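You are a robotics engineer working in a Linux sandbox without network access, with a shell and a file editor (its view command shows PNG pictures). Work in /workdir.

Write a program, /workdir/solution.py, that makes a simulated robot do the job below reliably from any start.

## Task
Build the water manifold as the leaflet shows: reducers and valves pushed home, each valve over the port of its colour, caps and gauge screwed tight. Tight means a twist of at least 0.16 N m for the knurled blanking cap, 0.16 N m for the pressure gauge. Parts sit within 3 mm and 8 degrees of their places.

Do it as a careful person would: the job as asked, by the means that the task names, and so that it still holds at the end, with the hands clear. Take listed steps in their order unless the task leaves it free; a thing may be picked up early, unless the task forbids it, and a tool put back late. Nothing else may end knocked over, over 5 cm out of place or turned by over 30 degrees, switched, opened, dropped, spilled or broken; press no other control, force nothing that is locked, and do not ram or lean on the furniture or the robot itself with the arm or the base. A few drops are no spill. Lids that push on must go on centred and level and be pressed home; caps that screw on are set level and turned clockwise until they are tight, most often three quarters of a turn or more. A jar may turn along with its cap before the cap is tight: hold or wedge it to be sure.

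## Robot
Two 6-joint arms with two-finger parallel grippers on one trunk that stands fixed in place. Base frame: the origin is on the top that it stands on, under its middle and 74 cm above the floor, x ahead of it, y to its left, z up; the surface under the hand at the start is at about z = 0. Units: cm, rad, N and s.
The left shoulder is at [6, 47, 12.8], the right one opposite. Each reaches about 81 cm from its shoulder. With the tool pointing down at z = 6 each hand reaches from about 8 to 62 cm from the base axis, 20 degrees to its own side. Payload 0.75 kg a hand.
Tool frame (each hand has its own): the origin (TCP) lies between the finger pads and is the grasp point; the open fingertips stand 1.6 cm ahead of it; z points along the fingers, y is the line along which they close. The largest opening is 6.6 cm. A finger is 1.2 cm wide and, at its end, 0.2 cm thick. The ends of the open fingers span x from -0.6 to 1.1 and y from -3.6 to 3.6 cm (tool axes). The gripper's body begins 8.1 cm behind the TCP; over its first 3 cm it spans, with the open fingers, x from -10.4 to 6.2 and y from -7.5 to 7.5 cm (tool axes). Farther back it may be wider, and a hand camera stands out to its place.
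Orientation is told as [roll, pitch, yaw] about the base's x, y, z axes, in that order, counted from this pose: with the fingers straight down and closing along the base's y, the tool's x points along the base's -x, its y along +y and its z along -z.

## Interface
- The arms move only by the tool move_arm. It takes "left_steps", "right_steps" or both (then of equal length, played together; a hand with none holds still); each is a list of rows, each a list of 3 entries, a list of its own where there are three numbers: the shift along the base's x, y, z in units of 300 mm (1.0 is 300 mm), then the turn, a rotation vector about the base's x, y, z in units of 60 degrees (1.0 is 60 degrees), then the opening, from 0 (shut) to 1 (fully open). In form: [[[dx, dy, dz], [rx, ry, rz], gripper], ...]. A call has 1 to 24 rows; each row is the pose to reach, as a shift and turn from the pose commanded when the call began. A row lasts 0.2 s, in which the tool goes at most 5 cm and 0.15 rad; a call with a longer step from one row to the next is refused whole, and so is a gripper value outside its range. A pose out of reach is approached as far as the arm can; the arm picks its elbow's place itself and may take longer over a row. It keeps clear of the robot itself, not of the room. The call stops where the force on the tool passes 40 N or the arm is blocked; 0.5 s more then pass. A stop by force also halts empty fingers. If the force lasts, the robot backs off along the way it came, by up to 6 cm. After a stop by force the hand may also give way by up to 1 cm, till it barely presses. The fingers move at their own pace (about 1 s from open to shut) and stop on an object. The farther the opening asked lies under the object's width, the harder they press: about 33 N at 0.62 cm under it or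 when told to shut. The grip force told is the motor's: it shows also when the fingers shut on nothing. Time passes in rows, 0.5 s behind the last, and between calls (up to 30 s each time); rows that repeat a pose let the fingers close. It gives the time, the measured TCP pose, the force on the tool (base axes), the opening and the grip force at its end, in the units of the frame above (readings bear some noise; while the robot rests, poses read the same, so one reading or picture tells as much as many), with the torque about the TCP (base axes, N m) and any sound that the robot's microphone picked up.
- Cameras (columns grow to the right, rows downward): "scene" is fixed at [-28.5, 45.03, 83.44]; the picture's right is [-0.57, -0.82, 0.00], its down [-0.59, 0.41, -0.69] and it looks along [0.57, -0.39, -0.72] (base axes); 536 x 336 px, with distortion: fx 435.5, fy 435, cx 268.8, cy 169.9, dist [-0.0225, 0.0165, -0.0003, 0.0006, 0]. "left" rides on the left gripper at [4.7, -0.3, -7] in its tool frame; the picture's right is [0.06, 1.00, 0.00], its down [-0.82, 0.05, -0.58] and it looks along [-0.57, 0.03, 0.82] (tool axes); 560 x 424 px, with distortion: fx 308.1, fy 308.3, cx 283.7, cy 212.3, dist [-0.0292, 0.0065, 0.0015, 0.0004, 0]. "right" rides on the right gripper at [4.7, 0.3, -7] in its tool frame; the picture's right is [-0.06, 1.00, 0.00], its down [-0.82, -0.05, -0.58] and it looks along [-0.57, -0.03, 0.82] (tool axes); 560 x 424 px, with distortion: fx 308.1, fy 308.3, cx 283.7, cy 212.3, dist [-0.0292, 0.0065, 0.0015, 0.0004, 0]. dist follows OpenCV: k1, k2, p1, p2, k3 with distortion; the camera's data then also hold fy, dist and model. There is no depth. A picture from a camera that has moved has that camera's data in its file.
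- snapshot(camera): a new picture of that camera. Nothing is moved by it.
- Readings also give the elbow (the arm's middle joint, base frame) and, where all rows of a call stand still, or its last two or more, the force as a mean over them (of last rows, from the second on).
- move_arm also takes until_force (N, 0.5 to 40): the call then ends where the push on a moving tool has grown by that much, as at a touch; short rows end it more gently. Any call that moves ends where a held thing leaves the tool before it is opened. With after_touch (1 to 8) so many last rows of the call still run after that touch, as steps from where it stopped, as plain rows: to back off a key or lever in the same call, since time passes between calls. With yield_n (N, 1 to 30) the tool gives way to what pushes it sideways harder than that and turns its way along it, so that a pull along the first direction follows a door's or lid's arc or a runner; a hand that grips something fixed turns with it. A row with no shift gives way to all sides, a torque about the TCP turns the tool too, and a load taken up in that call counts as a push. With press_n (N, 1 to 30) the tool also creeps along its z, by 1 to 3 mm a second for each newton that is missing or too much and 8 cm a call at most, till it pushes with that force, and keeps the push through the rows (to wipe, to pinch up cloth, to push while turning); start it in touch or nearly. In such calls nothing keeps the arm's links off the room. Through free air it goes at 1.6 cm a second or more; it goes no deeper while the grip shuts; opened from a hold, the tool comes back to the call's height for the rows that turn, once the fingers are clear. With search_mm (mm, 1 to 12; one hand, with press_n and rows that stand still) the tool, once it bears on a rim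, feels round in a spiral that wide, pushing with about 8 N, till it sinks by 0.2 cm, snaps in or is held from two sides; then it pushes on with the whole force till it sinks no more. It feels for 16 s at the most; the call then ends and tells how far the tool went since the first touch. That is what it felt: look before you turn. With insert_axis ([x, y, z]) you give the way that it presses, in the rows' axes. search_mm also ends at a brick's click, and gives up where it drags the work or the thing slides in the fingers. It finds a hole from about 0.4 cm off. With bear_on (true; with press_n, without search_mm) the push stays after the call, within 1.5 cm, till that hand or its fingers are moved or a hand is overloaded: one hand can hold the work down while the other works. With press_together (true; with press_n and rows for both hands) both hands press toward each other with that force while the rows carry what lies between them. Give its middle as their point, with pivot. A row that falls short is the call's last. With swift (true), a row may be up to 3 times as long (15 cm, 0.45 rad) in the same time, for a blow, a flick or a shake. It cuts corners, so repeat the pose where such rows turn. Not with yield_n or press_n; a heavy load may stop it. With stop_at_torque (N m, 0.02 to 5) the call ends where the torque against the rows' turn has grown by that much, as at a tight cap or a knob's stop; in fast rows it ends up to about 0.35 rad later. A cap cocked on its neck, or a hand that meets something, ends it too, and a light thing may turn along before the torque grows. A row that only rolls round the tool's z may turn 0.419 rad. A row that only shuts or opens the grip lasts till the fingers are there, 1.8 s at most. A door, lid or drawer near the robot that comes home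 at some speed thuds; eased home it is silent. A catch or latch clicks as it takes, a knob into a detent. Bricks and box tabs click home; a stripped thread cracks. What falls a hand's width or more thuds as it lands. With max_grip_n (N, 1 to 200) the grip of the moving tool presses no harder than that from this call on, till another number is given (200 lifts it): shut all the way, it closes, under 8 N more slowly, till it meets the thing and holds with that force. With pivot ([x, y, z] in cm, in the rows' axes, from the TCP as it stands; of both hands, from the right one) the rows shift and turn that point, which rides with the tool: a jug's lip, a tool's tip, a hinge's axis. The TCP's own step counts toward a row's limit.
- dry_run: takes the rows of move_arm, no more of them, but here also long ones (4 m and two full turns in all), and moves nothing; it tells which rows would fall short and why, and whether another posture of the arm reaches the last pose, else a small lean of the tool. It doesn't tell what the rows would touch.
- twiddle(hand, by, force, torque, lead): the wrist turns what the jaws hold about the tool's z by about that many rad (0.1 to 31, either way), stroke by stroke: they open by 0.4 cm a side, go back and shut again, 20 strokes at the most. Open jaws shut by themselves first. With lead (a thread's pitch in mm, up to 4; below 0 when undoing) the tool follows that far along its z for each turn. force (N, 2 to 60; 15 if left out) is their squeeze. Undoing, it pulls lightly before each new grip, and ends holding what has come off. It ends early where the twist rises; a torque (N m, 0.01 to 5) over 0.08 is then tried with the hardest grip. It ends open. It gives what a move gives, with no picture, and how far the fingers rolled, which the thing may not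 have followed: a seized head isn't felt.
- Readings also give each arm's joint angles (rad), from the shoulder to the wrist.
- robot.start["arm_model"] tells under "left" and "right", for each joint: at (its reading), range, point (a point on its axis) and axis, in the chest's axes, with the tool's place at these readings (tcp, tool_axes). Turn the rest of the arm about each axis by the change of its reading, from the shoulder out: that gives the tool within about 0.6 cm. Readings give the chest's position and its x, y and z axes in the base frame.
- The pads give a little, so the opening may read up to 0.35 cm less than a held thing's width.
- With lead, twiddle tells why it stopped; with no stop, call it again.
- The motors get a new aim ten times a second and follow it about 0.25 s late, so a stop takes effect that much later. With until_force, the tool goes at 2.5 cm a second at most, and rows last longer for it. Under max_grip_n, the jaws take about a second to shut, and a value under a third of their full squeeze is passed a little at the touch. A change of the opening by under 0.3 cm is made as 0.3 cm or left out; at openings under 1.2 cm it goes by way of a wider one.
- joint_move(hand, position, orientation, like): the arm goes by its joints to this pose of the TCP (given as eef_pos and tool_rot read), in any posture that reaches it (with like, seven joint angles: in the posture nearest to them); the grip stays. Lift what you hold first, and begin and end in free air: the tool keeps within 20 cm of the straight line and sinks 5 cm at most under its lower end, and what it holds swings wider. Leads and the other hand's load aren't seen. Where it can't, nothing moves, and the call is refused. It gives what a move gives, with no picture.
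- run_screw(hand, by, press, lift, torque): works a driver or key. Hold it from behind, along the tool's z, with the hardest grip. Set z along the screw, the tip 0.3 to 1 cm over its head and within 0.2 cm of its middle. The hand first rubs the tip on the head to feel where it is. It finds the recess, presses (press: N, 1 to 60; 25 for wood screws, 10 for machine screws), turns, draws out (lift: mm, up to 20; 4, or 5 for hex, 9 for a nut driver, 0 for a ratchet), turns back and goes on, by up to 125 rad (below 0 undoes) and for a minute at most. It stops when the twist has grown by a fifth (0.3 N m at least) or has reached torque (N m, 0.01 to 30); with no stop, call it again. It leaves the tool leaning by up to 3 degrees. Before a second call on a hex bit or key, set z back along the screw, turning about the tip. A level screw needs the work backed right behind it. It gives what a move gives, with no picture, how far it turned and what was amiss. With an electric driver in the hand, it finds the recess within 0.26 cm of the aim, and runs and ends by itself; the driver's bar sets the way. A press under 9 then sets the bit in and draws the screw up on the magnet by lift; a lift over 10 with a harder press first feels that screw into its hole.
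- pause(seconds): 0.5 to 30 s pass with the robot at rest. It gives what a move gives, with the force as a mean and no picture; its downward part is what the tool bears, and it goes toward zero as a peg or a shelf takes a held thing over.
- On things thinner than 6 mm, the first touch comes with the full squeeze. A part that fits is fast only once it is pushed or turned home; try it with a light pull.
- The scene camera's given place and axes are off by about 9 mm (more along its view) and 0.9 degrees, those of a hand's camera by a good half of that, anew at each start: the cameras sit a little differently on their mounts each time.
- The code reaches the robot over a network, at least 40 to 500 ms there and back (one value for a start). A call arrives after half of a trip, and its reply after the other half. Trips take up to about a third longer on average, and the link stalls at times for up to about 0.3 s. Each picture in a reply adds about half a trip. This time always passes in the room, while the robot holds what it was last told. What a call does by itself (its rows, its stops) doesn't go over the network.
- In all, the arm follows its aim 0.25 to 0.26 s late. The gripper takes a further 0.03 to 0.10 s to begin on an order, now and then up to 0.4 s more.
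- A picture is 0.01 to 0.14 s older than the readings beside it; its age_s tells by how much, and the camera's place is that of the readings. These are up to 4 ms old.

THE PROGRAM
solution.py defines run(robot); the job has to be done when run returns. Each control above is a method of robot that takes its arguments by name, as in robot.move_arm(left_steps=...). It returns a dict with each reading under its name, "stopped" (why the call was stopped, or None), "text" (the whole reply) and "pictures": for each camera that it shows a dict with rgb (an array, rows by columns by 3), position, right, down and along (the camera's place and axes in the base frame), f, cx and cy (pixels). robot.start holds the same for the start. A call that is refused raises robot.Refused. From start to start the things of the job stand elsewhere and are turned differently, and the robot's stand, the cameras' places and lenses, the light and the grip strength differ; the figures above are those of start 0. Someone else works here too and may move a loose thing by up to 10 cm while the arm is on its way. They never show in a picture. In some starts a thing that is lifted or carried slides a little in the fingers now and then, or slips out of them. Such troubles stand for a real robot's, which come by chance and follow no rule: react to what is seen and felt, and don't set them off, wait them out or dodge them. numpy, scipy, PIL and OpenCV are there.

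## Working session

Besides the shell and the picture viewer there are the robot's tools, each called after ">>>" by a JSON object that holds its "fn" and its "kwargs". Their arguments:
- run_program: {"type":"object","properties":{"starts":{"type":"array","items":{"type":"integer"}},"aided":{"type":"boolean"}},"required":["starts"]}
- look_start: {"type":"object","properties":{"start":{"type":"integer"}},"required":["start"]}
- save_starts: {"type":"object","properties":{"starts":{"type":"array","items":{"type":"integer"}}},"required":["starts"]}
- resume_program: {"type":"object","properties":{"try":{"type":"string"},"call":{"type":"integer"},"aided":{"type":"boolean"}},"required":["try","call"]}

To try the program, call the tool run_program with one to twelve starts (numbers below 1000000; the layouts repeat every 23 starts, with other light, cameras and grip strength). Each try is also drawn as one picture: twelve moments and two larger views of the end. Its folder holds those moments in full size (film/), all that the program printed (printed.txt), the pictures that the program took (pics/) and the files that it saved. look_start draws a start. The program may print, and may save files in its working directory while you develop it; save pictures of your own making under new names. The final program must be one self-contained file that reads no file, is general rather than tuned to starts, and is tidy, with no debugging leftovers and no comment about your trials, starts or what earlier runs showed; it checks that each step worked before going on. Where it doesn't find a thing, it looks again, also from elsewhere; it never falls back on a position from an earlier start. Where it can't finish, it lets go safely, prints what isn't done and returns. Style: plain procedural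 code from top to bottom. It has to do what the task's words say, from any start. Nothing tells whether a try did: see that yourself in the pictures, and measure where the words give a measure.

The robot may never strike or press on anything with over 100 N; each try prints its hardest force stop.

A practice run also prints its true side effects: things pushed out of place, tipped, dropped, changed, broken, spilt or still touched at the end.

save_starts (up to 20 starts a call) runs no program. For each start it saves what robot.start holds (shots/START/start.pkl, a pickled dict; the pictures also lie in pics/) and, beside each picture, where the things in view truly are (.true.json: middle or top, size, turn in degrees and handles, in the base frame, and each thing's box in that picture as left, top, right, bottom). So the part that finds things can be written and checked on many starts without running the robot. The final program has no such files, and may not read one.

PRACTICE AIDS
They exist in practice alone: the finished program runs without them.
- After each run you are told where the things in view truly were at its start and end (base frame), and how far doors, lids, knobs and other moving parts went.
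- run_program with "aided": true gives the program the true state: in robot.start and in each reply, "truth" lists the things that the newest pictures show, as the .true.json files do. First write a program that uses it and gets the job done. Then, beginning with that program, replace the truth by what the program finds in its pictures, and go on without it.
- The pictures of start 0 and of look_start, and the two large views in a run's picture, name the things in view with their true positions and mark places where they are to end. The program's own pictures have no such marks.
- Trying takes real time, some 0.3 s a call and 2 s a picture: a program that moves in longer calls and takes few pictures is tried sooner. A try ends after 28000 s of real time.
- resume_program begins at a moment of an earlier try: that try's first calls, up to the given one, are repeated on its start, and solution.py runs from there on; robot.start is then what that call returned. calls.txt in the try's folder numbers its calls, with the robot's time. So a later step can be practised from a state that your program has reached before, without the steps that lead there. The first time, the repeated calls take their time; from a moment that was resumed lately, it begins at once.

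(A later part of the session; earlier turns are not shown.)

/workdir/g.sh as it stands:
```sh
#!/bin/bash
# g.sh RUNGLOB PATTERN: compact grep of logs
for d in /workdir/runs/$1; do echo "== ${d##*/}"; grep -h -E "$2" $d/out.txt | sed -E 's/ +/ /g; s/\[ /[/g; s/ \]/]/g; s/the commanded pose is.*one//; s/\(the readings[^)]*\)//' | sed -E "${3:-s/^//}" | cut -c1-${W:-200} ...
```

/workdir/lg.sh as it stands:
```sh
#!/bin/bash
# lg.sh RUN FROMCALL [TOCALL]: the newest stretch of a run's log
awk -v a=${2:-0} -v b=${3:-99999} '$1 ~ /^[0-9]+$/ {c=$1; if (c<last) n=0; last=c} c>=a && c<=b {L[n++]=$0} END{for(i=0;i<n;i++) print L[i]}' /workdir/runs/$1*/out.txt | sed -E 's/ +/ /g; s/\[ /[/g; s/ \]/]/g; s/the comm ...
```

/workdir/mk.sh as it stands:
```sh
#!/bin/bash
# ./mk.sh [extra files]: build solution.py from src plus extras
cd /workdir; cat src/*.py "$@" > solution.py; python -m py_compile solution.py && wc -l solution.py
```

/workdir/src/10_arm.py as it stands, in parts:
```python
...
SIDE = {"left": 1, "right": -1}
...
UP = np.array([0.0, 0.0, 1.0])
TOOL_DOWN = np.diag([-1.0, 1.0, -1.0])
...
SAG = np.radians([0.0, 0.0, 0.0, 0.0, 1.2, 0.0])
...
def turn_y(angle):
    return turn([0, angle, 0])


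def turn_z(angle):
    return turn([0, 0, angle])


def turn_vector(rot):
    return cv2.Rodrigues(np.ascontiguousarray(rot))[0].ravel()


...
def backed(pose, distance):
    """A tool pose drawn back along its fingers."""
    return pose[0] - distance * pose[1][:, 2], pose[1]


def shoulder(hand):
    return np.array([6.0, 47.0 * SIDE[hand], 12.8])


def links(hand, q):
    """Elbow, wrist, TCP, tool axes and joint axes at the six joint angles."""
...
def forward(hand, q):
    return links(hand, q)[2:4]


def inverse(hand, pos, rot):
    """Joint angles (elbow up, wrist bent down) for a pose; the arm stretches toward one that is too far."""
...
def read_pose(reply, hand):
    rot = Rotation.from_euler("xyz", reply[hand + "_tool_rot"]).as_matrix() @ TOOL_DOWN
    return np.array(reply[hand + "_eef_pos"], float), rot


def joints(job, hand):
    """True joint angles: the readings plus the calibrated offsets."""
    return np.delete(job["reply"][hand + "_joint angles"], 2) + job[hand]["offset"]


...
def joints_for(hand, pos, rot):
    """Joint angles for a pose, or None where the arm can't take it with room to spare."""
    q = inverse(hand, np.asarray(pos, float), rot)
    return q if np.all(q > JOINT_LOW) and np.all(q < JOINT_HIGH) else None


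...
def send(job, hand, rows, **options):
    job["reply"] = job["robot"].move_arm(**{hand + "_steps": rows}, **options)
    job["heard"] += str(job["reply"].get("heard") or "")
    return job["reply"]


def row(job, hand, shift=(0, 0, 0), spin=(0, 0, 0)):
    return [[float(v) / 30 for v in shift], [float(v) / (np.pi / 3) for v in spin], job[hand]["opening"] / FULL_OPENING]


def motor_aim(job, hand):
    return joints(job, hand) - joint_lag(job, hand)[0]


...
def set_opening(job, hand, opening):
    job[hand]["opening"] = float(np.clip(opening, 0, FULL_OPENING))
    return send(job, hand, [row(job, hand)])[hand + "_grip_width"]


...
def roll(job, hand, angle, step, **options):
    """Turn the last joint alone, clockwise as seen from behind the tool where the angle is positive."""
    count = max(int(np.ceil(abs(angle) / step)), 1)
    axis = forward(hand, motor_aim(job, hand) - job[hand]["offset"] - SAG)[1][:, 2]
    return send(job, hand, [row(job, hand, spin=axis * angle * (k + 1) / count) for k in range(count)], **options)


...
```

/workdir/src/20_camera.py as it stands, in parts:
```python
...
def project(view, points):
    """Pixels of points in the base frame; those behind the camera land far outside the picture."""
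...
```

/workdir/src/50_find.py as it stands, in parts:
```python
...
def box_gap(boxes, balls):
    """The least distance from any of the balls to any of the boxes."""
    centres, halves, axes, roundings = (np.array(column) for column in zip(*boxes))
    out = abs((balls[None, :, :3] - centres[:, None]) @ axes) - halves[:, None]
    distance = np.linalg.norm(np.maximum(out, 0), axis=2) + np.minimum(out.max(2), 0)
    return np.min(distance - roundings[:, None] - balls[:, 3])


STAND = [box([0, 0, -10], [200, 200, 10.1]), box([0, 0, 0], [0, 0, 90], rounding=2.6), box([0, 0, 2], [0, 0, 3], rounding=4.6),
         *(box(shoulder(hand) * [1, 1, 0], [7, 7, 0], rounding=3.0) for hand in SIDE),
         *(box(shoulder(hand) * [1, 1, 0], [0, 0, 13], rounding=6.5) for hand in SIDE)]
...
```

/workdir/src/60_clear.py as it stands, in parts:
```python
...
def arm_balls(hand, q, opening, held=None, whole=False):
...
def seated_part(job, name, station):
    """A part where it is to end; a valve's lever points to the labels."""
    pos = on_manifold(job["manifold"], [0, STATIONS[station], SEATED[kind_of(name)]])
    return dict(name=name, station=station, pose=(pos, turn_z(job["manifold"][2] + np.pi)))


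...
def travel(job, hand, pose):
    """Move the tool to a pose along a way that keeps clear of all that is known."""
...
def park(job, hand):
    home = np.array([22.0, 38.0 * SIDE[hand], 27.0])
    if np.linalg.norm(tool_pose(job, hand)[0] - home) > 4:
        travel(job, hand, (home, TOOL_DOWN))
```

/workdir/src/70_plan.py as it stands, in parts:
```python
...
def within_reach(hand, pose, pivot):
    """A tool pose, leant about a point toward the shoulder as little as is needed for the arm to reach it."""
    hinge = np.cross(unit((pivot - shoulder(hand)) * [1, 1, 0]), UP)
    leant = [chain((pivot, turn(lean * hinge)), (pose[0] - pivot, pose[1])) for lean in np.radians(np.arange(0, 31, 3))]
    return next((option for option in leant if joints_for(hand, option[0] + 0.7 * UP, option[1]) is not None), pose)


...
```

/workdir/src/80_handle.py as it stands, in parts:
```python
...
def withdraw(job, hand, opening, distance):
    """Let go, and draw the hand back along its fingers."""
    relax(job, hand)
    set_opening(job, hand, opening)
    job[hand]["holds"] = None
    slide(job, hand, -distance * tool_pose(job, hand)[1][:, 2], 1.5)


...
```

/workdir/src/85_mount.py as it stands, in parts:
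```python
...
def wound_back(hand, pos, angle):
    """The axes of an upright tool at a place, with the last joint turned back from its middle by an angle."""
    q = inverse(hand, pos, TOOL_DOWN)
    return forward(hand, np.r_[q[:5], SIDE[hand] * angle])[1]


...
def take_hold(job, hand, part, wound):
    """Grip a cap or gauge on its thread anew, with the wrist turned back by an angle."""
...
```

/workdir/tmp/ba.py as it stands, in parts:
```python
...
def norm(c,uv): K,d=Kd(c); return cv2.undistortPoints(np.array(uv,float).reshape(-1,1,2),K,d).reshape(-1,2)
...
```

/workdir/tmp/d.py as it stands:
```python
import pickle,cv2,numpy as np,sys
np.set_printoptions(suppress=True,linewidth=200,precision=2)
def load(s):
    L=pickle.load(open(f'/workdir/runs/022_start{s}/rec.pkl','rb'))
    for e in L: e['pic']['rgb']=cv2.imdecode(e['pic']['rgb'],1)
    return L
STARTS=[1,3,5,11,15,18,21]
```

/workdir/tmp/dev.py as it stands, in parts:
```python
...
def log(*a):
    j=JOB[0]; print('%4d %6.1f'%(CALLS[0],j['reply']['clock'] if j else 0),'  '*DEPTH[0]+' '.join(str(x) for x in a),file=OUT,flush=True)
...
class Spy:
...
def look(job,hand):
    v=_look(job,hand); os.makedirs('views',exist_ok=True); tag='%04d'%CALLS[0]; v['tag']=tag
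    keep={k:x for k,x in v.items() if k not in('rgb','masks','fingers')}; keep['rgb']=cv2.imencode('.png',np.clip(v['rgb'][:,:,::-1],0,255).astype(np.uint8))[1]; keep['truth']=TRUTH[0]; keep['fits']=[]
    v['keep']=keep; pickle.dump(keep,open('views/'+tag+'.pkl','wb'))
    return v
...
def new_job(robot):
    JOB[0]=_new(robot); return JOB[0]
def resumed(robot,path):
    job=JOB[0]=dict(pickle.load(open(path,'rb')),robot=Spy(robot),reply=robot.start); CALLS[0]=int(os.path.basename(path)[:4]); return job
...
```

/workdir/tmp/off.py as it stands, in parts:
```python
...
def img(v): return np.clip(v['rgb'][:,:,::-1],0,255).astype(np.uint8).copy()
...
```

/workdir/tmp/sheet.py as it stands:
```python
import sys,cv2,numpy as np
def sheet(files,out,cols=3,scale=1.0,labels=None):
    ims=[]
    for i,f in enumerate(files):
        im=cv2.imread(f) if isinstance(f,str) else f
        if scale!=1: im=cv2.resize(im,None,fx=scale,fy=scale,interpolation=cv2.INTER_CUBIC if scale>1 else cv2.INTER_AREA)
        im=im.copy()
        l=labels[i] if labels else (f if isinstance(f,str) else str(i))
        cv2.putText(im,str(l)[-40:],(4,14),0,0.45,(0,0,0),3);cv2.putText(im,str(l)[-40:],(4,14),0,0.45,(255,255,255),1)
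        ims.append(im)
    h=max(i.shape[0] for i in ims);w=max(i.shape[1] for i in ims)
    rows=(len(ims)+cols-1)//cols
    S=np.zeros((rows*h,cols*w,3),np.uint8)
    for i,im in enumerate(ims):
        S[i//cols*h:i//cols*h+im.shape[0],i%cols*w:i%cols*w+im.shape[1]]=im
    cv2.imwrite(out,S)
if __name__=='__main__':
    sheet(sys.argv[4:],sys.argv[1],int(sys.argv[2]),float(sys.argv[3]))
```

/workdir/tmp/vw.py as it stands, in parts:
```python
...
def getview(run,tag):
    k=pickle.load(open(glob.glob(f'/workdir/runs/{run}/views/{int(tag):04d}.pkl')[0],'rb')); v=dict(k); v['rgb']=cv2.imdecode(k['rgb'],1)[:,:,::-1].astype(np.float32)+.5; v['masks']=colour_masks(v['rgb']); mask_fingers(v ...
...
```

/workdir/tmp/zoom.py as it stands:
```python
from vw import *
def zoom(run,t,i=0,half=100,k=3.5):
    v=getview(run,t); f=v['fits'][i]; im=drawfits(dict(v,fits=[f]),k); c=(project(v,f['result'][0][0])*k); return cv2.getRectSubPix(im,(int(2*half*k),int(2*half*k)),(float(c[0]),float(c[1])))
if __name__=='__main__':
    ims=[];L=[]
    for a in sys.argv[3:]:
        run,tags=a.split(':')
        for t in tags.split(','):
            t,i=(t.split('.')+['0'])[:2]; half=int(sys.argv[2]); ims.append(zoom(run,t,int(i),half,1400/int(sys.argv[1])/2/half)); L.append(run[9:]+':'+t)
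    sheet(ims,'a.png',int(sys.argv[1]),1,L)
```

```bash
cd /workdir && ./g.sh '036_start2' '> mount|REL|pop|limit|blocked|thud|!!|left the' 's/tcp.*F /F /' | tail -42
```

```text
1192 2181.1 REL after F [7 14 7] tw 0.09 w 3.11 cap [27.9, -1.1, 15.6] valve [28.1, -0.4, 13.2] 167.0 tilt 2 rel -16.0
1222 2232.0 REL before F [5 8 5] tw 0.18 w 3.11 cap [28.0, -1.1, 15.7] valve [28.0, -0.4, 13.3] 175.0 tilt 2 rel -15.0
1251 2268.4 REL after F [2 3 -4] tw 0.08 w 3.11 cap [27.9, -1.1, 15.7] valve [28.1, -0.4, 13.3] 166.0 tilt 2 rel -15.0
1298 2344.9 REL before F [3 5 3] tw 0.14 w 3.11 cap [28.0, -1.1, 15.7] valve [27.9, -0.4, 13.3] -173.0 tilt 1 rel -15.0
1328 2381.8 REL after F [6 15 6] tw 0.10 w 3.11 cap [27.9, -1.0, 15.6] valve [28.1, -0.4, 13.2] 165.0 tilt 2 rel -15.0
1346 2411.4 !! screw_tight RuntimeError("the cap doesn't get tight")
1346 2411.4 !! mount RuntimeError("the cap doesn't get tight")
1381 2472.4 > mount cap yellow
1395 2496.2 REL before F [5 11 6] tw 0.14 w 3.11 cap [27.9, -1.1, 15.6] valve [28.1, -0.4, 13.2] 167.0 tilt 2 rel -15.0
1424 2532.4 REL after F [1 4 0] tw 0.15 w 3.11 cap [27.9, -1.1, 15.7] valve [28.3, -0.5, 13.3] 144.0 tilt 2 rel -16.0
1472 2625.8 REL before F [-6 -15 -2] tw 0.15 w 3.11 cap [27.9, -1.0, 15.9] valve [28.3, -1.6, 13.5] 37.0 tilt 1 rel -16.0
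1505 2666.5 reply: stopped in row 4 (right hand): the arm was blocked; 
1516 2681.5 REL after F [2 3 1] tw -0.04 w 3.08 cap [27.9, -0.9, 16.0] valve [27.8, -1.6, 13.6] -9.0 tilt 2 rel -15.0
1549 2748.0 reply: None pop
1549 2756.6 roll right 2.750 0.115 stop_at_torque=0.060 -> ok [1] F [1 2 1] tw -0.00 w 3.08 pop
1554 2766.5 reply: stopped in row 9 (right hand): the force on the tool passed its limit at 46 N ; 
1554 2768.9 roll right -5.502 0.400 -> STOP:stopped in row 9 (right hand): the force on the tool passed its limit at 46 N (the reading [1] F [6 9 2] tw -0.03 w 4.79 
1555 2768.9 reply: stopped in row 11 (right hand): the force on the tool passed its limit at 40 N ; 
1555 2771.7 !! settle RuntimeError('the right arm was stopped: stopped in row 11 (right hand): the force on the tool passed its limit at 40 N ; the commanded pose is now the measured o
1555 2771.7 !! take_hold RuntimeError('the right arm was stopped: stopped in row 11 (right hand): the force on the tool passed its limit at 40 N ; the commanded pose is now the measured o
1555 2771.7 !! screw_tight RuntimeError('the right arm was stopped: stopped in row 11 (right hand): the force on the tool passed its limit at 40 N ; the commanded pose is now the measured o
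1555 2771.7 !! mount RuntimeError('the right arm was stopped: stopped in row 11 (right hand): the force on the tool passed its limit at 40 N ; the commanded pose is now the measured o
1591 2834.8 > mount cap yellow
1618 2885.4 reply: stopped in row 1 (right hand): the held thing left the tool; 
1631 2908.3 !! take_hold RuntimeError('the right hand missed the cap on its thread')
1631 2908.3 !! screw_tight RuntimeError('the right hand missed the cap on its thread')
1631 2908.3 !! mount RuntimeError('the right hand missed the cap on its thread')
1667 2969.8 > mount cap yellow
1682 2995.0 REL before F [-4 -7 -6] tw 0.37 w 3.01 cap [26.4, -1.5, 16.9] valve [27.0, -0.6, 14.6] -171.0 tilt 19 rel -16.0
1815 3123.2 REL after F [1 -1 0] tw 0.08 w 3.08 cap [3.6, 3.0, 17.5] valve [4.1, 4.1, 15.3] 160.0 tilt 14 rel -15.0
1817 3124.4 reply: None thud, thud
1834 3155.8 !! take_hold RuntimeError('the right hand missed the cap on its thread')
1834 3155.8 !! screw_tight RuntimeError('the right hand missed the cap on its thread')
1834 3155.8 !! mount RuntimeError('the right hand missed the cap on its thread')
1869 3216.5 > mount cap yellow
1885 3251.0 !! take_hold RuntimeError('the right hand missed the cap on its thread')
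1885 3251.0 !! screw_tight RuntimeError('the right hand missed the cap on its thread')
1885 3251.0 !! mount RuntimeError('the right hand missed the cap on its thread')
1920 3312.3 > mount cap yellow
1936 3346.1 !! take_hold RuntimeError('the right hand missed the cap on its thread')
1936 3346.1 !! screw_tight RuntimeError('the right hand missed the cap on its thread')
1936 3346.1 !! mount RuntimeError('the right hand missed the cap on its thread')
```

```bash
cd /workdir && W=190 ./lg.sh 036_start1 197 232 | cut -c1-190; cd tmp; python zoom.py 3 150 036_start1:0198,0201,0213
```

```text
 198 469.4 locate reducer sure 0.88 at [7.97 31.36 1.1] moved [0.48 0.12 -0.] [0. -0. 1.4] tilt 90.0 yaw -73.6 | err [0.57 0.06 -0.] tilt 90 yaw -163.0
 199 471.7 settle left [9.7 31.87 11.25] 1.000 -> 0.440 [0] tcp [9.36 31.65 11.42] z [-0. -0.01] q5 1.61 F [3 -6 2] tw -0.07 w 3.80 
 200 473.9 settle left [9.7 31.87 4.85] 0.300 -> 0.295 [1] tcp [9.96 31.87 5.08] z [0. 0.] q5 1.60 F [0 -1 7] tw -0.03 w 3.80 
 201 473.9 locate reducer sure 0.84 at [8. 31.41 1.14] moved [-0.04 -0.04 0.04] [-0. 0. 0.1] tilt 90.0 yaw -73.5 | err [0.6 0.11 0.04] tilt 90 yaw -163.0
 208 481.3 settle left [9.72 31.92 2.29] -> 1.367 [7] tcp [9.97 31.96 4.97] z [0. 0.] q5 1.60 F [-1 1 4] tw -0.03 w 3.80 
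 208 481.3 > withdraw left 3.800 9.000
 210 485.0 settle left [9.96 31.93 13.97] 1.500 3 -> 0.074 [1] tcp [9.93 31.98 13.94] z [0.01 0.] q5 1.61 F [0 -1 -7] tw -0.05 w 3.80 
 210 485.0 < pick False
 210 485.0 choose_grasp (reducer[8. 31.4 1.1],reducer[45.4 14.8 1.1],reducer[35.4 34.8 1.1],reducer[4.6 20.2 1.1]) (right) False -> None [0] 
 210 485.0 choose_grasp (reducer[8. 31.4 1.1],reducer[45.4 14.8 1.1],reducer[35.4 34.8 1.1],reducer[4.6 20.2 1.1]) {} True -> (left,reducer[8. 31.4 1.1],True) [0] 
 210 485.0 > pick left reducer[8. 31.4 1.1] True
 213 488.5 locate reducer sure 0.84 at [7.97 31.38 1.1] moved [0.43 0.07 -0.] [-0. 0. 1.4] tilt 90.0 yaw -73.6 | err [0.57 0.08 -0.] tilt 90 yaw -163.0
 214 491.0 settle left [9.7 31.89 11.25] 1.000 -> 0.309 [0] tcp [9.89 31.73 11.61] z [0. -0.] q5 1.61 F [0 0 4] tw -0.06 w 3.80 
 215 493.4 settle left [9.7 31.89 4.85] 0.300 -> 0.161 [1] tcp [9.6 31.85 5.08] z [-0. -0.] q5 1.62 F [1 0 6] tw -0.05 w 3.80 
 216 493.4 locate reducer sure 0.80 at [8.02 31.43 1.11] moved [-0.06 -0.03 0.02] [-0. 0.1 0.1] tilt 90.1 yaw -73.5 | err [0.62 0.13 0.01] tilt 90 yaw -163.0
 223 500.7 settle left [9.75 31.93 2.26] -> 1.316 [7] tcp [9.52 31.96 4.85] z [-0. 0.] q5 1.62 F [1 0 5] tw -0.04 w 3.80 
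 223 500.7 > withdraw left 3.800 9.000
 225 504.4 settle left [9.54 31.94 13.85] 1.500 3 -> 0.321 [1] tcp [9.5 31.63 13.89] z [-0. 0.] q5 1.63 F [0 -1 -7] tw 0.02 w 3.80 
 225 504.4 < pick False
 225 504.4 choose_grasp (reducer[8. 31.4 1.1],reducer[45.4 14.8 1.1],reducer[35.4 34.8 1.1],reducer[4.6 20.2 1.1]) (right) False -> None [0] 
 225 504.4 choose_grasp (reducer[8. 31.4 1.1],reducer[45.4 14.8 1.1],reducer[35.4 34.8 1.1],reducer[4.6 20.2 1.1]) {} True -> (left,reducer[8. 31.4 1.1],True) [0] 
 225 504.4 > pick left reducer[8. 31.4 1.1] True
 228 507.9 locate reducer sure 0.86 at [7.98 31.39 1.1] moved [0.43 0.08 -0.] [-0. 0. 1.4] tilt 90.0 yaw -73.6 | err [0.58 0.09 -0.] tilt 90 yaw -163.0
 229 510.3 settle left [9.7 31.9 11.25] 1.000 -> 0.155 [0] tcp [9.64 31.79 11.38] z [0. -0.01] q5 1.62 F [-1 0 5] tw -0.01 w 3.80 
 230 512.5 settle left [9.7 31.9 4.85] 0.300 -> 0.225 [1] tcp [9.85 31.94 5.18] z [-0. -0.] q5 1.60 F [-1 0 6] tw -0.02 w 3.80 
 231 512.5 locate reducer sure 0.83 at [8.01 31.39 1.13] moved [-0.03 0.01 0.04] [-0. 0. 0.1] tilt 90.0 yaw -73.5 | err [0.61 0.09 0.03] tilt 90 yaw -163.0
```

View /workdir/tmp/a.png

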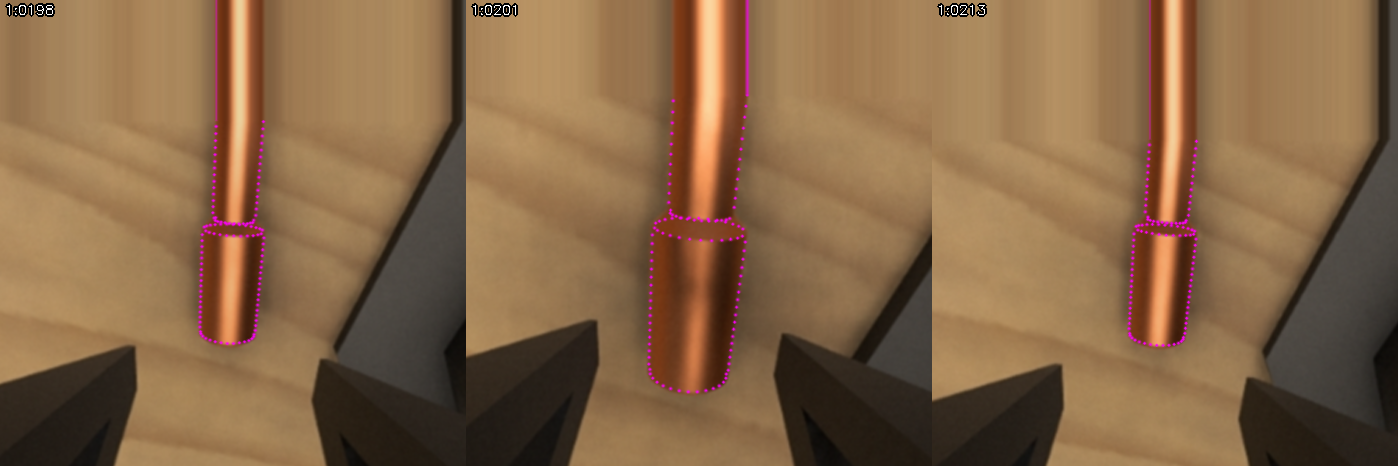

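```bash
cd /workdir && cat > tmp/e1.py <<'EOF'
def run(robot):
    job=new_job(Spy(robot)); draws=np.random.default_rng(1); R=[]
    for h in SIDE: park(job,h)
    t0=time.time()
    for h in SIDE:
        p0,r0=read_pose(job['reply'],h); n=0
        while n<160:
            c=shoulder(h)*[1,1,0] if n%4 else np.zeros(3); a=draws.uniform(-np.pi,np.pi); d=draws.uniform(12,22) if n%4 else draws.uniform(5,16)
            pos=c+[d*np.cos(a),d*np.sin(a),2.2]; rot=turn_z(draws.uniform(-np.pi,np.pi))@TOOL_DOWN@turn_y(np.radians(draws.choice([0,0,14,-14,28,-28])))
            q=joints_for(h,pos,rot); up=backed((pos,rot),9)
            if q is None or joints_for(h,*up) is None or pos[0]<-4: continue
            gap=box_gap(STAND[1:],arm_balls(h,q,3.8))
            if not -1<gap<5: continue
            n+=1; job[h]['opening']=3.8
            qs=[inverse(h,p0,r0),inverse(h,up[0]+12*UP,rot),q]; P=[forward(h,x) for x in np.linspace(qs[0],qs[1],5)[1:]]+[up,(pos,rot)]
            rows=[row(job,h,p-p0,turn_vector(r@r0.T)) for p,r in P]
            try: t=robot.dry_run(**{h+'_steps':rows})
            except Exception as e: t=dict(text='REF '+str(e))
            R.append((h,pos,rot,q,gap,t))
    pickle.dump(R,open('dry.pkl','wb')); log(time.time()-t0)
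EOF
./mk.sh tmp/dev.py tmp/e1.py
```

```text
1822 solution.py
```

>>> {"fn": "run_program", "kwargs": {"starts": [1], "aided": true}}

```text
start 1: the program ran to its end; ended at 46 s after 322 calls; force stops 0; side effects: none; picture: runs/037_start1/film.png
truly, at the start (base frame, cm): copper reducer middle [34.7, 35.2, 1.1], turned 30.0 degrees; blue valve middle [42.4, -7.9, 1.2], turned 63.0 degrees; knurled blanking cap middle [32.0, 43.4, 0.8], turned -110.0 degrees; green valve middle [44.0, -23.6, 1.2], turned 11.0 degrees; knurled blanking cap middle [32.7, 27.9, 0.8], turned -126.0 degrees; copper reducer middle [45.0, 15.0, 1.1], turned -148.0 degrees; yellow valve middle [20.4, -5.5, 1.3], turned -34.0 degrees; knurled blanking cap middle [41.5, 4.1, 0.8], turned 34.0 degrees; copper reducer middle [7.4, 31.3, 1.1], turned -163.0 degrees; red valve middle [42.2, -35.7, 1.2], turned -32.0 degrees; knurled blanking cap middle [18.8, -46.5, 0.8], turned 109.0 degrees; pressure gauge middle [35.1, 18.5, 1.6], turned 22.0 degrees; sink trap carton middle [68.0, -46.0, 5.0], turned -97.0 degrees
truly, at the end (base frame, cm): copper reducer middle [34.7, 35.2, 1.1], turned 30.0 degrees; blue valve middle [42.4, -7.9, 1.2], turned 63.0 degrees; knurled blanking cap middle [32.0, 43.4, 0.8], turned -110.0 degrees; knurled blanking cap middle [32.7, 27.9, 0.8], turned -126.0 degrees; copper reducer middle [45.0, 15.0, 1.1], turned -148.0 degrees; yellow valve middle [20.4, -5.5, 1.3], turned -34.0 degrees; knurled blanking cap middle [41.5, 4.1, 0.8], turned 34.0 degrees; copper reducer middle [7.4, 31.3, 1.1], turned -163.0 degrees; red valve middle [42.2, -35.7, 1.2], turned -32.0 degrees; knurled blanking cap middle [18.8, -46.5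, 0.8], turned 109.0 degrees; pressure gauge middle [35.1, 18.5, 1.6], turned 22.0 degrees
```

```bash
cd /workdir && tail -1 runs/037*/out.txt; python - <<'EOF'
import pickle,glob,re,collections
R=pickle.load(open(glob.glob('runs/037*/dry.pkl')[0],'rb'))
print(R[0][5].keys()); C=collections.Counter(re.sub(r'-?[\d.]+','#',r[5]['text'])[:260] for r in R)
for t,n in C.most_common(6): print(n,t)
EOF
```

```text
   2    3.9 182.7530553340912
dict_keys(['stopped', 'text', 'left hand would fall short', 'truth', 'pictures'])
153 every row is in reach
32 left hand would fall short: row # (row #: the arm would meet the robot's body; short by # cm and # rad; no clear posture reaches the last pose from here; it does with the tool turned by [#, #, #] rad about the base axes)
27 right hand would fall short: row # (row #: the arm would meet the robot's body; short by # cm and # rad; no clear posture reaches the last pose from here; it does with the tool turned by [#, #, #] rad about the base axes)
22 right hand would fall short: row # (row #: the arm would meet the robot's body; short by # cm and # rad; no clear posture reaches the last pose from here)
18 left hand would fall short: row # (row #: the arm would meet the robot's body; short by # cm and # rad; no clear posture reaches the last pose from here)
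13 left hand would fall short: row #, #, # (row #: joint # at its end (# is at the shoulder); short by # cm and # rad; another posture of the arm reaches the last pose)
```

```bash
cd /workdir/tmp && cat > k1.py <<'EOF'
from off import *
import re
R=pickle.load(open(glob.glob('/workdir/runs/037*/dry.pkl')[0],'rb'))
print([r[5].get('left hand would fall short') for r in R[:3]])
D=[]
for h,pos,rot,q,gap,t in R:
    bad='row 6' in t['text'] or ', 6' in t['text'].split('(')[0]
    if 'joint' in t['text'] : continue
    B=arm_balls(h,q,3.8); k=1+(h=='right')
    D.append((np.hypot(*pos[:2])<20,bad,box_gap(STAND[1:2],B),box_gap(STAND[2:3],B),box_gap(STAND[3:5],B),box_gap(STAND[5:7],B)))
D=np.array(D,float)
for pole,cols in((1,[2,3]),(0,[4,5])):
    S=D[D[:,0]==pole]; print('pole' if pole else 'shoulder',len(S))
    for b in(1,0):
        X=S[S[:,1]==b][:,cols]; X=X[np.argsort(X.min(1))]; print(' bad' if b else ' ok',len(X),(X[-14:] if b else X[:14]).round(1).tolist())
EOF
python k1.py
```

```text
['row 3, 4 (row 3: joint 5 at its end (1 is at the shoulder); short by 0.8 cm and 0.035 rad; another posture of the arm reaches the last pose)', None, "row 6 (row 6: the arm would meet the robot's body; short by 7.4 cm and 0.0 rad; no clear posture reaches the last pose from here; it does with the tool turned by [-0.105, 0.454, -0.244] rad about the base axes)"]
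pole 64
 bad 8 [[1.0, -1.0], [1.0, -0.9], [-0.3, -0.9], [-0.6, 1.6], [-0.6, 0.1], [1.5, -0.4], [1.0, 0.7], [2.0, 1.1]]
 ok 56 [[-0.7, 3.5], [0.0, -0.3], [-0.3, 1.7], [-0.1, 0.7], [-0.1, 1.5], [0.0, 3.3], [0.2, 1.0], [0.2, 1.1], [0.3, 1.2], [0.5, 2.2], [1.0, 0.6], [0.7, 1.1], [0.7, 1.7], [1.7, 1.2]]
shoulder 203
 bad 99 [[2.5, 2.9], [2.6, 3.1], [3.9, 2.6], [3.2, 2.6], [3.5, 2.7], [3.7, 2.8], [3.1, 2.8], [2.9, 3.1], [3.1, 2.9], [4.0, 2.9], [2.9, 3.4], [4.7, 3.5], [3.8, 3.7], [4.0, 3.9]]
 ok 104 [[-1.0, 4.0], [-0.8, 1.5], [4.1, -0.3], [4.9, -0.2], [4.6, -0.2], [0.2, 3.4], [0.5, 4.0], [0.7, 6.0], [4.9, 0.7], [0.9, 4.9], [1.1, 5.5], [1.1, 3.4], [4.7, 1.1], [2.6, 1.6]]
```

```bash
cd /workdir/tmp && cat > k1.py <<'EOF'
from off import *
R=pickle.load(open(glob.glob('/workdir/runs/037*/dry.pkl')[0],'rb'))
D=[];Y=[]
for h,pos,rot,q,gap,t in R:
    if 'joint' in t['text'] or np.hypot(*pos[:2])<20: continue
    Y.append('row 6' in t['text'] or ', 6' in t['text'].split('(')[0]); D.append((h,pos,rot,q))
Y=np.array(Y); from scipy.optimize import differential_evolution
def f(x,full=False):
    z0,z1,top,x0,r=x; S=[]
    for h,pos,rot,q in D:
        P=pos+np.linspace([x0,0,z0],[x0,0,z1],8)@rot.T; d=P-shoulder(h)*[1,1,0]; d[:,2]-=np.clip(d[:,2],0,top); S.append(np.linalg.norm(d,axis=1).min())
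    S=np.array(S)
    return S if full else np.log1p(np.exp((S-r)*(2*Y-1)*2)).sum()
r=differential_evolution(f,[(-10,2),(-22,-5),(0,20),(-5,5),(10,22)],maxiter=25,popsize=8,seed=1); print(r.x,r.fun); S=f(r.x,1)
print(np.sort(S[Y])[-12:].round(1),np.sort(S[~Y])[:12].round(1))
EOF
python k1.py
```

```text
[-8.36 -8.36  5.65 -0.66 17.7 ] 53.92203581580064
[17.9 17.9 17.9 18.  18.  18.1 18.2 18.2 18.4 18.4 18.4 18.7] [15.9 16.7 16.8 17.2 17.2 17.4 17.4 17.5 17.6 17.6 17.7 17.7]
```

```bash
cd /workdir && cat > tmp/e2.py <<'EOF'
def torques(job,hand):
    elbow,wrist,_,_,axes=links(hand,joints(job,hand)); force,moment=job['reply'][hand+'_contact_force'],job['reply'][hand+'_moment']
    levers=(wrist-[shoulder(hand),shoulder(hand),elbow])/100
    return np.r_[np.cross(axes[:3],levers)@force,axes[3:]@moment]
def topview(job,h,top,w):
    rot=wound_back(h,top,w)@turn_y(np.radians(15)); set_opening(job,h,6.6)
    travel(job,h,within_reach(h,(top+15*UP-rot@job[h]['seat'][:3],rot),top)); return look(job,h)
def run(robot):
    job=resumed(robot,'/workdir/runs/033_start11/ck/0302.pkl'); h='right'; R=[]
    try:
        job['done']=[]; job[h]['holds']=None
        part=dict(seated_part(job,'cap','green'),hand=h); part['pose'][0][:2]=[22.7,1.27]; job['mounted'].append(part)
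        aim=motor_aim(job,h); base=aim.copy(); off=job[h]['offset']+SAG
        def go(new):
            nonlocal aim
            p0,r0=forward(h,aim-off); P=[forward(h,q-off) for q in (aim+.5*(new-aim),new,new,new,new,new)]
            send(job,h,[row(job,h,p-p0,turn_vector(r@r0.T)) for p,r in P]); aim=new
            R.append((aim-base,joints(job,h),torques(job,h),job['reply'][h+'_contact_force'],job['reply'][h+'_moment'],job['reply']['stopped']))
        go(base)
        for v in ([4,0,0,0,0,0],[0,0,0,5,0,0],[0,0,0,0,4,0],[0,2.4,1.2,0,0,0],[0,1.5,-1.5,0,0,0]):
            for k in ((.5,1,0,-.5,-1,0) if v[2]<=0 else (.5,1,1.5,.7,0)): go(base+k*np.radians(v))
        pickle.dump(R,open('stiff.pkl','wb'))
        top=part['pose'][0]+.8*UP
        for k in range(5):
            withdraw(job,h,4.8,4); topview(job,h,top,-1.3)
            if k in(0,3): topview(job,h,top,1.3)
            take_hold(job,h,part,1.0); roll(job,h,(.3,.9,1.5,1.5,1.9)[k],.2)
        withdraw(job,h,4.8,4); topview(job,h,top,-1.3)
    except Exception: log(traceback.format_exc())
EOF
./mk.sh tmp/dev.py tmp/e2.py
```

```text
1831 solution.py
```

>>> {"fn": "resume_program", "kwargs": {"try": "033_start11", "call": 302, "aided": true}}

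```text
start 11: the program ran to its end; ended at 872 s after 123 calls; force stops 0; side effects: none; picture: runs/038_start11/film.png
truly, at the start (base frame, cm): copper reducer middle [35.4, -4.2, 1.1], turned 135.0 degrees; blue valve middle [31.3, -24.2, 1.2], turned -140.0 degrees; knurled blanking cap middle [21.6, 22.7, 0.8], turned 161.0 degrees; copper reducer middle [3.0, 13.1, 1.1], turned 127.0 degrees; green valve middle [7.7, -10.7, 1.2], turned 165.0 degrees; knurled blanking cap middle [10.7, 6.3, 0.8], turned 122.0 degrees; copper reducer middle [35.1, 20.1, 1.1], turned 74.0 degrees; yellow valve middle [38.5, -44.4, 1.2], turned 42.0 degrees; knurled blanking cap middle [28.7, -36.3, 0.8], turned -26.0 degrees; copper reducer middle [29.0, 23.4, 1.1], turned 111.0 degrees; red valve middle [3.6, -22.3, 1.2], turned -57.0 degrees; pressure gauge middle [11.0, -1.8, 1.6], turned 64.0 degrees; leaflet middle [55.8, -14.4, 13.3], turned -84.0 degrees
truly, at the end (base frame, cm): copper reducer middle [35.4, -4.2, 1.1], turned 135.0 degrees; blue valve middle [31.3, -24.2, 1.2], turned -140.0 degrees; knurled blanking cap middle [21.6, 22.7, 0.8], turned 161.0 degrees; copper reducer middle [3.0, 13.1, 1.1], turned 127.0 degrees; green valve middle [22.3, 0.8, 13.7], turned -73.0 degrees; knurled blanking cap middle [10.7, 6.3, 0.8], turned 122.0 degrees; copper reducer middle [35.1, 20.1, 1.1], turned 74.0 degrees; yellow valve middle [38.5, -44.4, 1.2], turned 42.0 degrees; knurled blanking cap middle [23.0, 1.0, 16.2], turned -125.0 degrees; copper reducer middle [23.0, 1.0, 8.7], turned -83.0 degrees; red valve middle [3.6, -22.3, 1.2], turned -57.0 degrees; pressure gauge middle [23.0, -20.0, 6.6], turned -115.0 degrees; leaflet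 middle [55.8, -14.4, 13.3], turned -84.0 degrees
```

```bash
cd /workdir && tail -3 runs/038*/out.txt | cut -c1-200; python - <<'EOF'
import pickle,glob,numpy as np
np.set_printoptions(suppress=True,linewidth=220,precision=2)
R=pickle.load(open(glob.glob('runs/038*/stiff.pkl')[0],'rb')); q0=R[0][1]; print(q0)
f=lambda v:' '.join('%5.1f'%x for x in v)
for a,q,t,F,M,s in R: print(f(np.degrees(a)[:5]),'|lag',f(np.degrees(a-(q-q0))[:5]),'|T',f(-t[:5]),'|F',np.round(F).astype(int),'S' if s else '')
EOF
ls runs/038*/views
```

```text
 419  864.0 roll right 1.900 0.200 -> ok [1] tcp [22.44  1.34 16.62] z [ 0.01 -0.02] q5 0.89 F [ -5 -16   0] tw 0.17 w 3.12 
 419  864.0 > withdraw right 4.800 4
 422  868.2   settle right [22.42  1.44 20.7 ] 1.500 3 -> 0.191 [1] tcp [22.51  1.58 20.53] z [ 0.01 -0.01] q5 0.89 F [ -6 -21  -9] tw -0.03 w 4.83 
[ 1.24  0.57  0.93  0.    1.65 -0.2 ]
  0.0   0.0   0.0   0.0   0.0 |lag   0.0   0.0   0.0   0.0   0.0 |T  -0.2  -0.9  -0.2   0.0  -0.0 |F [1 3 0] 
  2.0   0.0   0.0   0.0   0.0 |lag   1.8  -0.1   0.0   0.5   0.0 |T   1.9   0.1   0.2   0.0   0.0 |F [4 0 1] 
  4.0   0.0   0.0   0.0   0.0 |lag   3.4  -0.1   0.0   1.2   0.1 |T   3.8  -2.0  -0.1   0.2  -0.1 |F [10  6  0] 
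  0.0   0.0   0.0   0.0   0.0 |lag  -0.1   0.3  -0.6   0.3   0.5 |T  -0.8  -0.4   2.2   0.1  -0.3 |F [ 5 20  9] 
 -2.0   0.0   0.0   0.0   0.0 |lag  -1.7   0.4  -0.7  -0.5   0.5 |T  -2.2  -1.0   0.3  -0.0  -0.2 |F [-2  8  1] 
 -4.0   0.0   0.0   0.0   0.0 |lag  -3.4   0.4  -0.8  -1.0   0.6 |T  -4.2  -0.5   0.1  -0.0  -0.1 |F [-7  6  0] 
  0.0   0.0   0.0   0.0   0.0 |lag   0.3   0.3  -0.6  -0.4   0.5 |T  -0.2  -0.6  -0.0  -0.3   0.1 |F [0 2 0] 
  0.0   0.0   0.0   2.5   0.0 |lag   0.8   0.3  -0.6   1.0   0.5 |T   0.5  -1.0   0.0   0.5  -0.2 |F [3 4 0] 
  0.0   0.0   0.0   5.0   0.0 |lag   1.6   0.3  -0.6   1.5   0.6 |T   2.1   0.1   0.2   0.7  -0.1 |F [4 0 1] 
  0.0   0.0   0.0   0.0   0.0 |lag   0.1   0.3  -0.5  -0.4   0.4 |T   0.1   2.4   0.2  -0.2   0.3 |F [ -3 -10   0] 
  0.0   0.0   0.0  -2.5   0.0 |lag  -0.7   0.3  -0.5  -1.0   0.3 |T  -1.4  -1.2   0.4  -0.4  -0.3 |F [ 0 10  2] 
  0.0   0.0   0.0  -5.0   0.0 |lag  -1.5   0.3  -0.4  -1.6   0.2 |T  -2.3  -0.2  -0.7  -0.6  -0.1 |F [-6 -3 -2] 
  0.0   0.0   0.0   0.0   0.0 |lag  -0.1   0.3  -0.4   0.6   0.2 |T   0.2   2.0  -0.1   0.3   0.3 |F [ -3 -10  -1] 
  0.0   0.0   0.0   0.0   2.0 |lag   0.0   0.2  -0.3   0.2   1.8 |T   0.4  -1.8  -1.5   0.1   0.5 |F [ 0 -4 -5] 
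  0.0   0.0   0.0   0.0   4.0 |lag   0.1   0.2   0.0   0.2   2.0 |T  -0.0  -5.5  -3.0   0.1   0.5 |F [  0   1 -10] 
  0.0   0.0   0.0   0.0   0.0 |lag   0.0   0.2   0.1   0.2  -0.9 |T  -0.2   2.9   0.5  -0.0  -0.2 |F [-3 -9  1] 
  0.0   0.0   0.0   0.0  -2.0 |lag   0.1   0.2   0.0   0.0  -2.5 |T  -0.2   6.1   2.8  -0.0  -0.6 |F [-3 -6  9] 
  0.0   0.0   0.0   0.0  -4.0 |lag   0.0   0.4  -0.6   0.0  -2.0 |T  -0.3   5.8   2.8  -0.1  -0.6 |F [-2 -5  9] 
  0.0   0.0   0.0   0.0   0.0 |lag   0.0   0.4  -0.6   0.0   0.8 |T   0.1  -2.1  -1.7   0.0   0.4 |F [-1 -4 -6] 
  0.0   1.2   0.6   0.0   0.0 |lag   0.0   1.6   0.0   0.1   0.7 |T  -0.2   4.8   3.1  -0.3  -0.1 |F [ 0  3 11] 
  0.0   2.4   1.2   0.0   0.0 |lag   0.0   2.8   0.6   0.1   0.7 |T  -0.4   9.0   6.0  -0.3   0.1 |F [ 1  6 20] 
  0.0   3.6   1.8   0.0   0.0 |lag   0.0   3.5   0.9   0.1   0.7 |T  -0.5  12.6   7.4  -0.2  -0.1 |F [-1  1 25] 
  0.0   1.7   0.8   0.0   0.0 |lag   0.0   1.5   0.2   0.2   0.5 |T  -0.2   4.7   2.8  -0.2  -0.0 |F [0 0 9] 
  0.0   0.0   0.0   0.0   0.0 |lag   0.0  -0.3  -0.6   0.2   0.4 |T   0.3  -4.7  -4.8   0.1   0.5 |F [ -5 -16 -17] 
  0.0   0.7  -0.7   0.0   0.0 |lag   0.0  -0.1  -0.3   0.2  -0.4 |T  -0.0  -1.5  -3.4   0.1   0.3 |F [ -7 -20 -13] 
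  0.0   1.5  -1.5   0.0   0.0 |lag   0.0   0.3  -0.5   0.1  -0.5 |T  -0.5   1.6   0.4   0.2  -0.5 |F [-2 -4  1] 
  0.0   0.0   0.0   0.0   0.0 |lag   0.0  -0.6  -0.2   0.1   0.5 |T  -0.4  -3.6   0.8   0.1  -0.2 |F [ 7 23  4] 
  0.0  -0.7   0.7   0.0   0.0 |lag   0.0  -0.9   0.1   0.1   0.8 |T  -0.3  -5.7   0.1   0.1  -0.1 |F [ 9 27  2] 
  0.0  -1.5   1.5   0.0   0.0 |lag   0.0  -1.4   0.3   0.1   1.0 |T  -0.4  -8.0  -0.5   0.1  -0.0 |F [10 33  0] 
  0.0   0.0   0.0   0.0   0.0 |lag   0.0   0.1  -1.2   0.1   1.0 |T  -0.2  -3.3  -2.5   0.1   0.3 |F [-2 -4 -9] 
0338.pkl
0342.pkl
0357.pkl
0373.pkl
0390.pkl
0394.pkl
0407.pkl
0425.pkl
```

```bash
cd /workdir && W=170 ./lg.sh 036_start0 505 560 | grep -E "press|nudge|mouth|locate|settle" | sed -E 's/q5 [-0-9.]+//; s/\| err/err/' | cut -c1-170 | head -24;  W=170 ./lg.sh 036_start4 685 702 | grep -E "press|nudge|mouth|locate|settle" | sed -E 's/q5 [-0-9.]+//; s/\| err/err/' | cut -c1-170; cd tmp;  python - <<'EOF'
from vw import *
ims=[]
for t in (338,342,357,373,390,394,407,425):
    v=getview('038_start11',t); c=project(v,np.array([22.7,1.27,15.])); ims.append(cv2.resize(cv2.getRectSubPix(img(v),(200,200),(float(c[0]),float(c[1]))),None,fx=1.75,fy=1.75,interpolation=cv2.INTER_CUBIC)); print(t,c,[x['yaw'] for x in v['truth'] if 'green' in x['name']])
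sheet(ims,'a.png',4,1)
EOF
```

```text
 505 1078.3 settle left [29.52 1.45 26.21] 0.150 -> 0.120 [2] tcp [29.61 1.51 26.2] z [0.28 -0.61]  F [-6 11 -5] tw 0.07 w 4.65 
 509 1085.5 settle right [31.81 -5.87 29.07] 1.500 3 -> 0.124 [1] tcp [31.82 -5.85 29.27] z [-0.3 0.66]  F [1 3 -6] tw 0.03 w 5.79 
 512 1092.2 locate green sure 0.76 at [26.44 8.79 20.54] moved [0.17 -0. 0.09] [0.4 2.3 3.1] tilt 2.5 yaw 177.0 err [-0.09 -0.17 -0.14] tilt 2 yaw -93.0
 512 1092.2 locate reducer plugged sure 0.65 at [27.7 5.82 8.68] moved [-0.01 0.01 -0.02] [-0.6 1. -0.] tilt 1.1 yaw -179.7 err [-0.3 -0.18 -0.02] tilt 0 yaw -102.0
 512 1092.2 mouth green [27.76 5.86 12.38] [0.05 0.04 -0.02]
 516 1100.3 settle left [27.97 5.85 18.46] 0.110 8 -> 0.110 [3] tcp [28.03 5.88 18.56] z [0.04 0.]  F [-7 14 -1] tw -0.01 w 2.55 
 517 1101.7 nudge [27.97 5.85 17.36] tcp [28.17 5.9 17.91] z [0.05 0.]  F [6 -10 14] tw 0.01 w 2.55 
 518 1110.9 press left 8 6 search_mm=4 -> STOP:stopped in row 6 (left hand): it sank and bears again, or is held from two sides; the comm [1] tcp [28.22 5.87 16.42] z [0.
 519 1113.5 press left 15 9 -> ok [1] tcp [28.21 5.88 16.36] z [0.06 -0.02]  F [-3 3 18] tw 0.02 w 2.55 
 520 1116.0 press left 25 9 -> ok [1] tcp [28.28 5.84 16.36] z [0.07 -0.03]  F [-3 3 31] tw 0.01 w 2.55 
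 521 1118.7 press left 30 9 -> ok [1] tcp [28.29 5.82 16.31] z [0.07 -0.04]  F [-4 2 37] tw 0.02 w 2.55 
 524 1123.0 settle left [28.01 5.9 20.33] 1.500 3 -> 0.181 [1] tcp [28.03 5.89 20.27] z [0.06 -0.03]  F [-6 14 -8] tw -0.05 w 4.65 
 527 1125.4 locate green sure 0.84 at [27.95 5.81 13.62] moved [0.19 -0.04 0.42] [0.1 2.4 -2.8] tilt 2.4 yaw 177.6 err [-0.08 -0.16 -0.16] tilt 2 yaw -92.0
 531 1132.1 settle left [28.03 5.86 18.8] -> 0.119 [2] tcp [27.98 5.85 18.64] z [0. -0.01]  F [4 -7 6] tw 0.06 w 2.67 
 533 1136.4 press left 28 12 -> ok [1] tcp [28.06 5.71 18.14] z [0.03 -0.06]  F [0 -3 36] tw 0.06 w 1.95 
 536 1141.3 settle left [27.78 6.07 24.21] 1.500 3 -> 0.120 [1] tcp [27.81 5.99 24.35] z [0.03 -0.06]  F [-7 14 -9] tw -0.07 w 3.36 
 539 1144.0 locate green sure 0.88 at [27.92 5.77 13.54] moved [-0.03 -0.04 0.34] [1.3 2.3 0.9] tilt 2.7 yaw -178.7 err [-0.11 -0.24 -0.24] tilt 2 yaw -92.0
 543 1150.9 settle left [28.03 5.86 18.8] -> 0.107 [2] tcp [27.95 5.87 18.77] z [-0.01 0.01]  F [-3 4 0] tw 0.04 w 2.67 
 545 1155.3 press left 28 12 -> ok [1] tcp [27.99 5.84 17.95] z [0.01 -0.03]  F [0 -6 35] tw 0.15 w 1.98 
 548 1160.2 settle left [27.8 6.09 24.03] 1.500 3 -> 0.152 [1] tcp [27.88 6.02 24.11] z [0.03 -0.04]  F [-7 16 -9] tw -0.01 w 3.36 
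 551 1162.8 locate green sure 0.86 at [27.92 5.76 13.51] moved [-0. -0.01 0.31] [1.1 2.1 -1.8] tilt 2.4 yaw 178.6 err [-0.11 -0.23 -0.17] tilt 2 yaw -93.0
 554 1168.6 settle left [28.03 5.86 18.8] -> 0.075 [1] tcp [27.97 5.88 18.77] z [-0. -0.]  F [2 -1 6] tw 0.00 w 2.67 
 556 1173.0 press left 28 12 -> ok [1] tcp [28.06 5.76 18.01] z [0.02 -0.04]  F [0 -2 36] tw 0.15 w 2.01 
 559 1178.0 settle left [27.83 6.14 23.96] 1.500 3 -> 0.169 [1] tcp [27.88 6.01 23.88] z [0.03 -0.05]  F [-6 13 -9] tw -0.02 w 3.39 
 687 1313.0 locate yellow sure 0.76 at [26.65 11.78 20.89] moved [-0.08 0.01 -0.18] [-0.1 0.7 1.8] tilt 0.7 yaw 178.2 err [-0.08 -0.2 -0.01] tilt 2 yaw -93.0
 687 1313.0 locate reducer plugged sure 0.85 at [27.83 8.83 8.71] moved [-0.02 -0.01 0.01] [-0.3 1.2 -0.] tilt 1.3 yaw -179.4 err [-0.17 -0.17 0.01] tilt 0 yaw -100.0
 687 1313.0 mouth yellow [27.91 8.85 12.4] [0.06 0.01 0.]
 690 1318.8 settle left [27.95 8.85 18.21] 0.110 8 -> 0.071 [2] tcp [27.9 8.85 18.14] z [0.01 -0.]  F [-1 2 2] tw 0.04 w 2.56 
 691 1320.0 nudge [27.95 8.85 17.11] tcp [27.89 8.89 17.46] z [0.01 -0.01]  F [0 -1 11] tw 0.01 w 2.56 
 692 1323.0 press left 8 6 search_mm=4 -> STOP:stopped in row 6 (left hand): it sank and bears again, or is held from two sides; the comm [1] tcp [27.86 8.94 16.79] z [0.
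 693 1325.5 press left 15 9 -> ok [1] tcp [27.96 9. 16.22] z [0.02 -0.02]  F [-1 3 20] tw 0.05 w 2.56 
 694 1327.9 press left 25 9 -> ok [1] tcp [28.16 9.01 16.06] z [0.03 -0.03]  F [-3 3 30] tw 0.10 w 2.56 
 695 1330.3 press left 30 9 -> ok [1] tcp [28.17 8.98 16.] z [0.03 -0.03]  F [-3 5 35] tw 0.04 w 2.56 
 698 1334.5 settle left [28.05 9.01 20.09] 1.500 3 -> 0.141 [1] tcp [28.15 8.94 20.21] z [0.04 -0.04]  F [1 -2 -8] tw -0.01 w 4.68 
 701 1336.6 locate yellow sure 0.82 at [28.03 8.83 13.56] moved [0.12 -0.02 0.36] [0.3 2.2 -1.6] tilt 2.2 yaw 179.0 err [-0. -0.16 -0.11] tilt 2 yaw -91.0
338 [299.39  79.22] [-97.0]
342 [306.18  92.68] [-97.0]
357 [301.08  87.39] [-110.0]
373 [301.56  86.07] [-159.0]
390 [298.32  88.19] [119.0]
394 [307.14  91.24] [119.0]
407 [298.78  83.38] [35.0]
425 [299.36  80.77] [-73.0]
```

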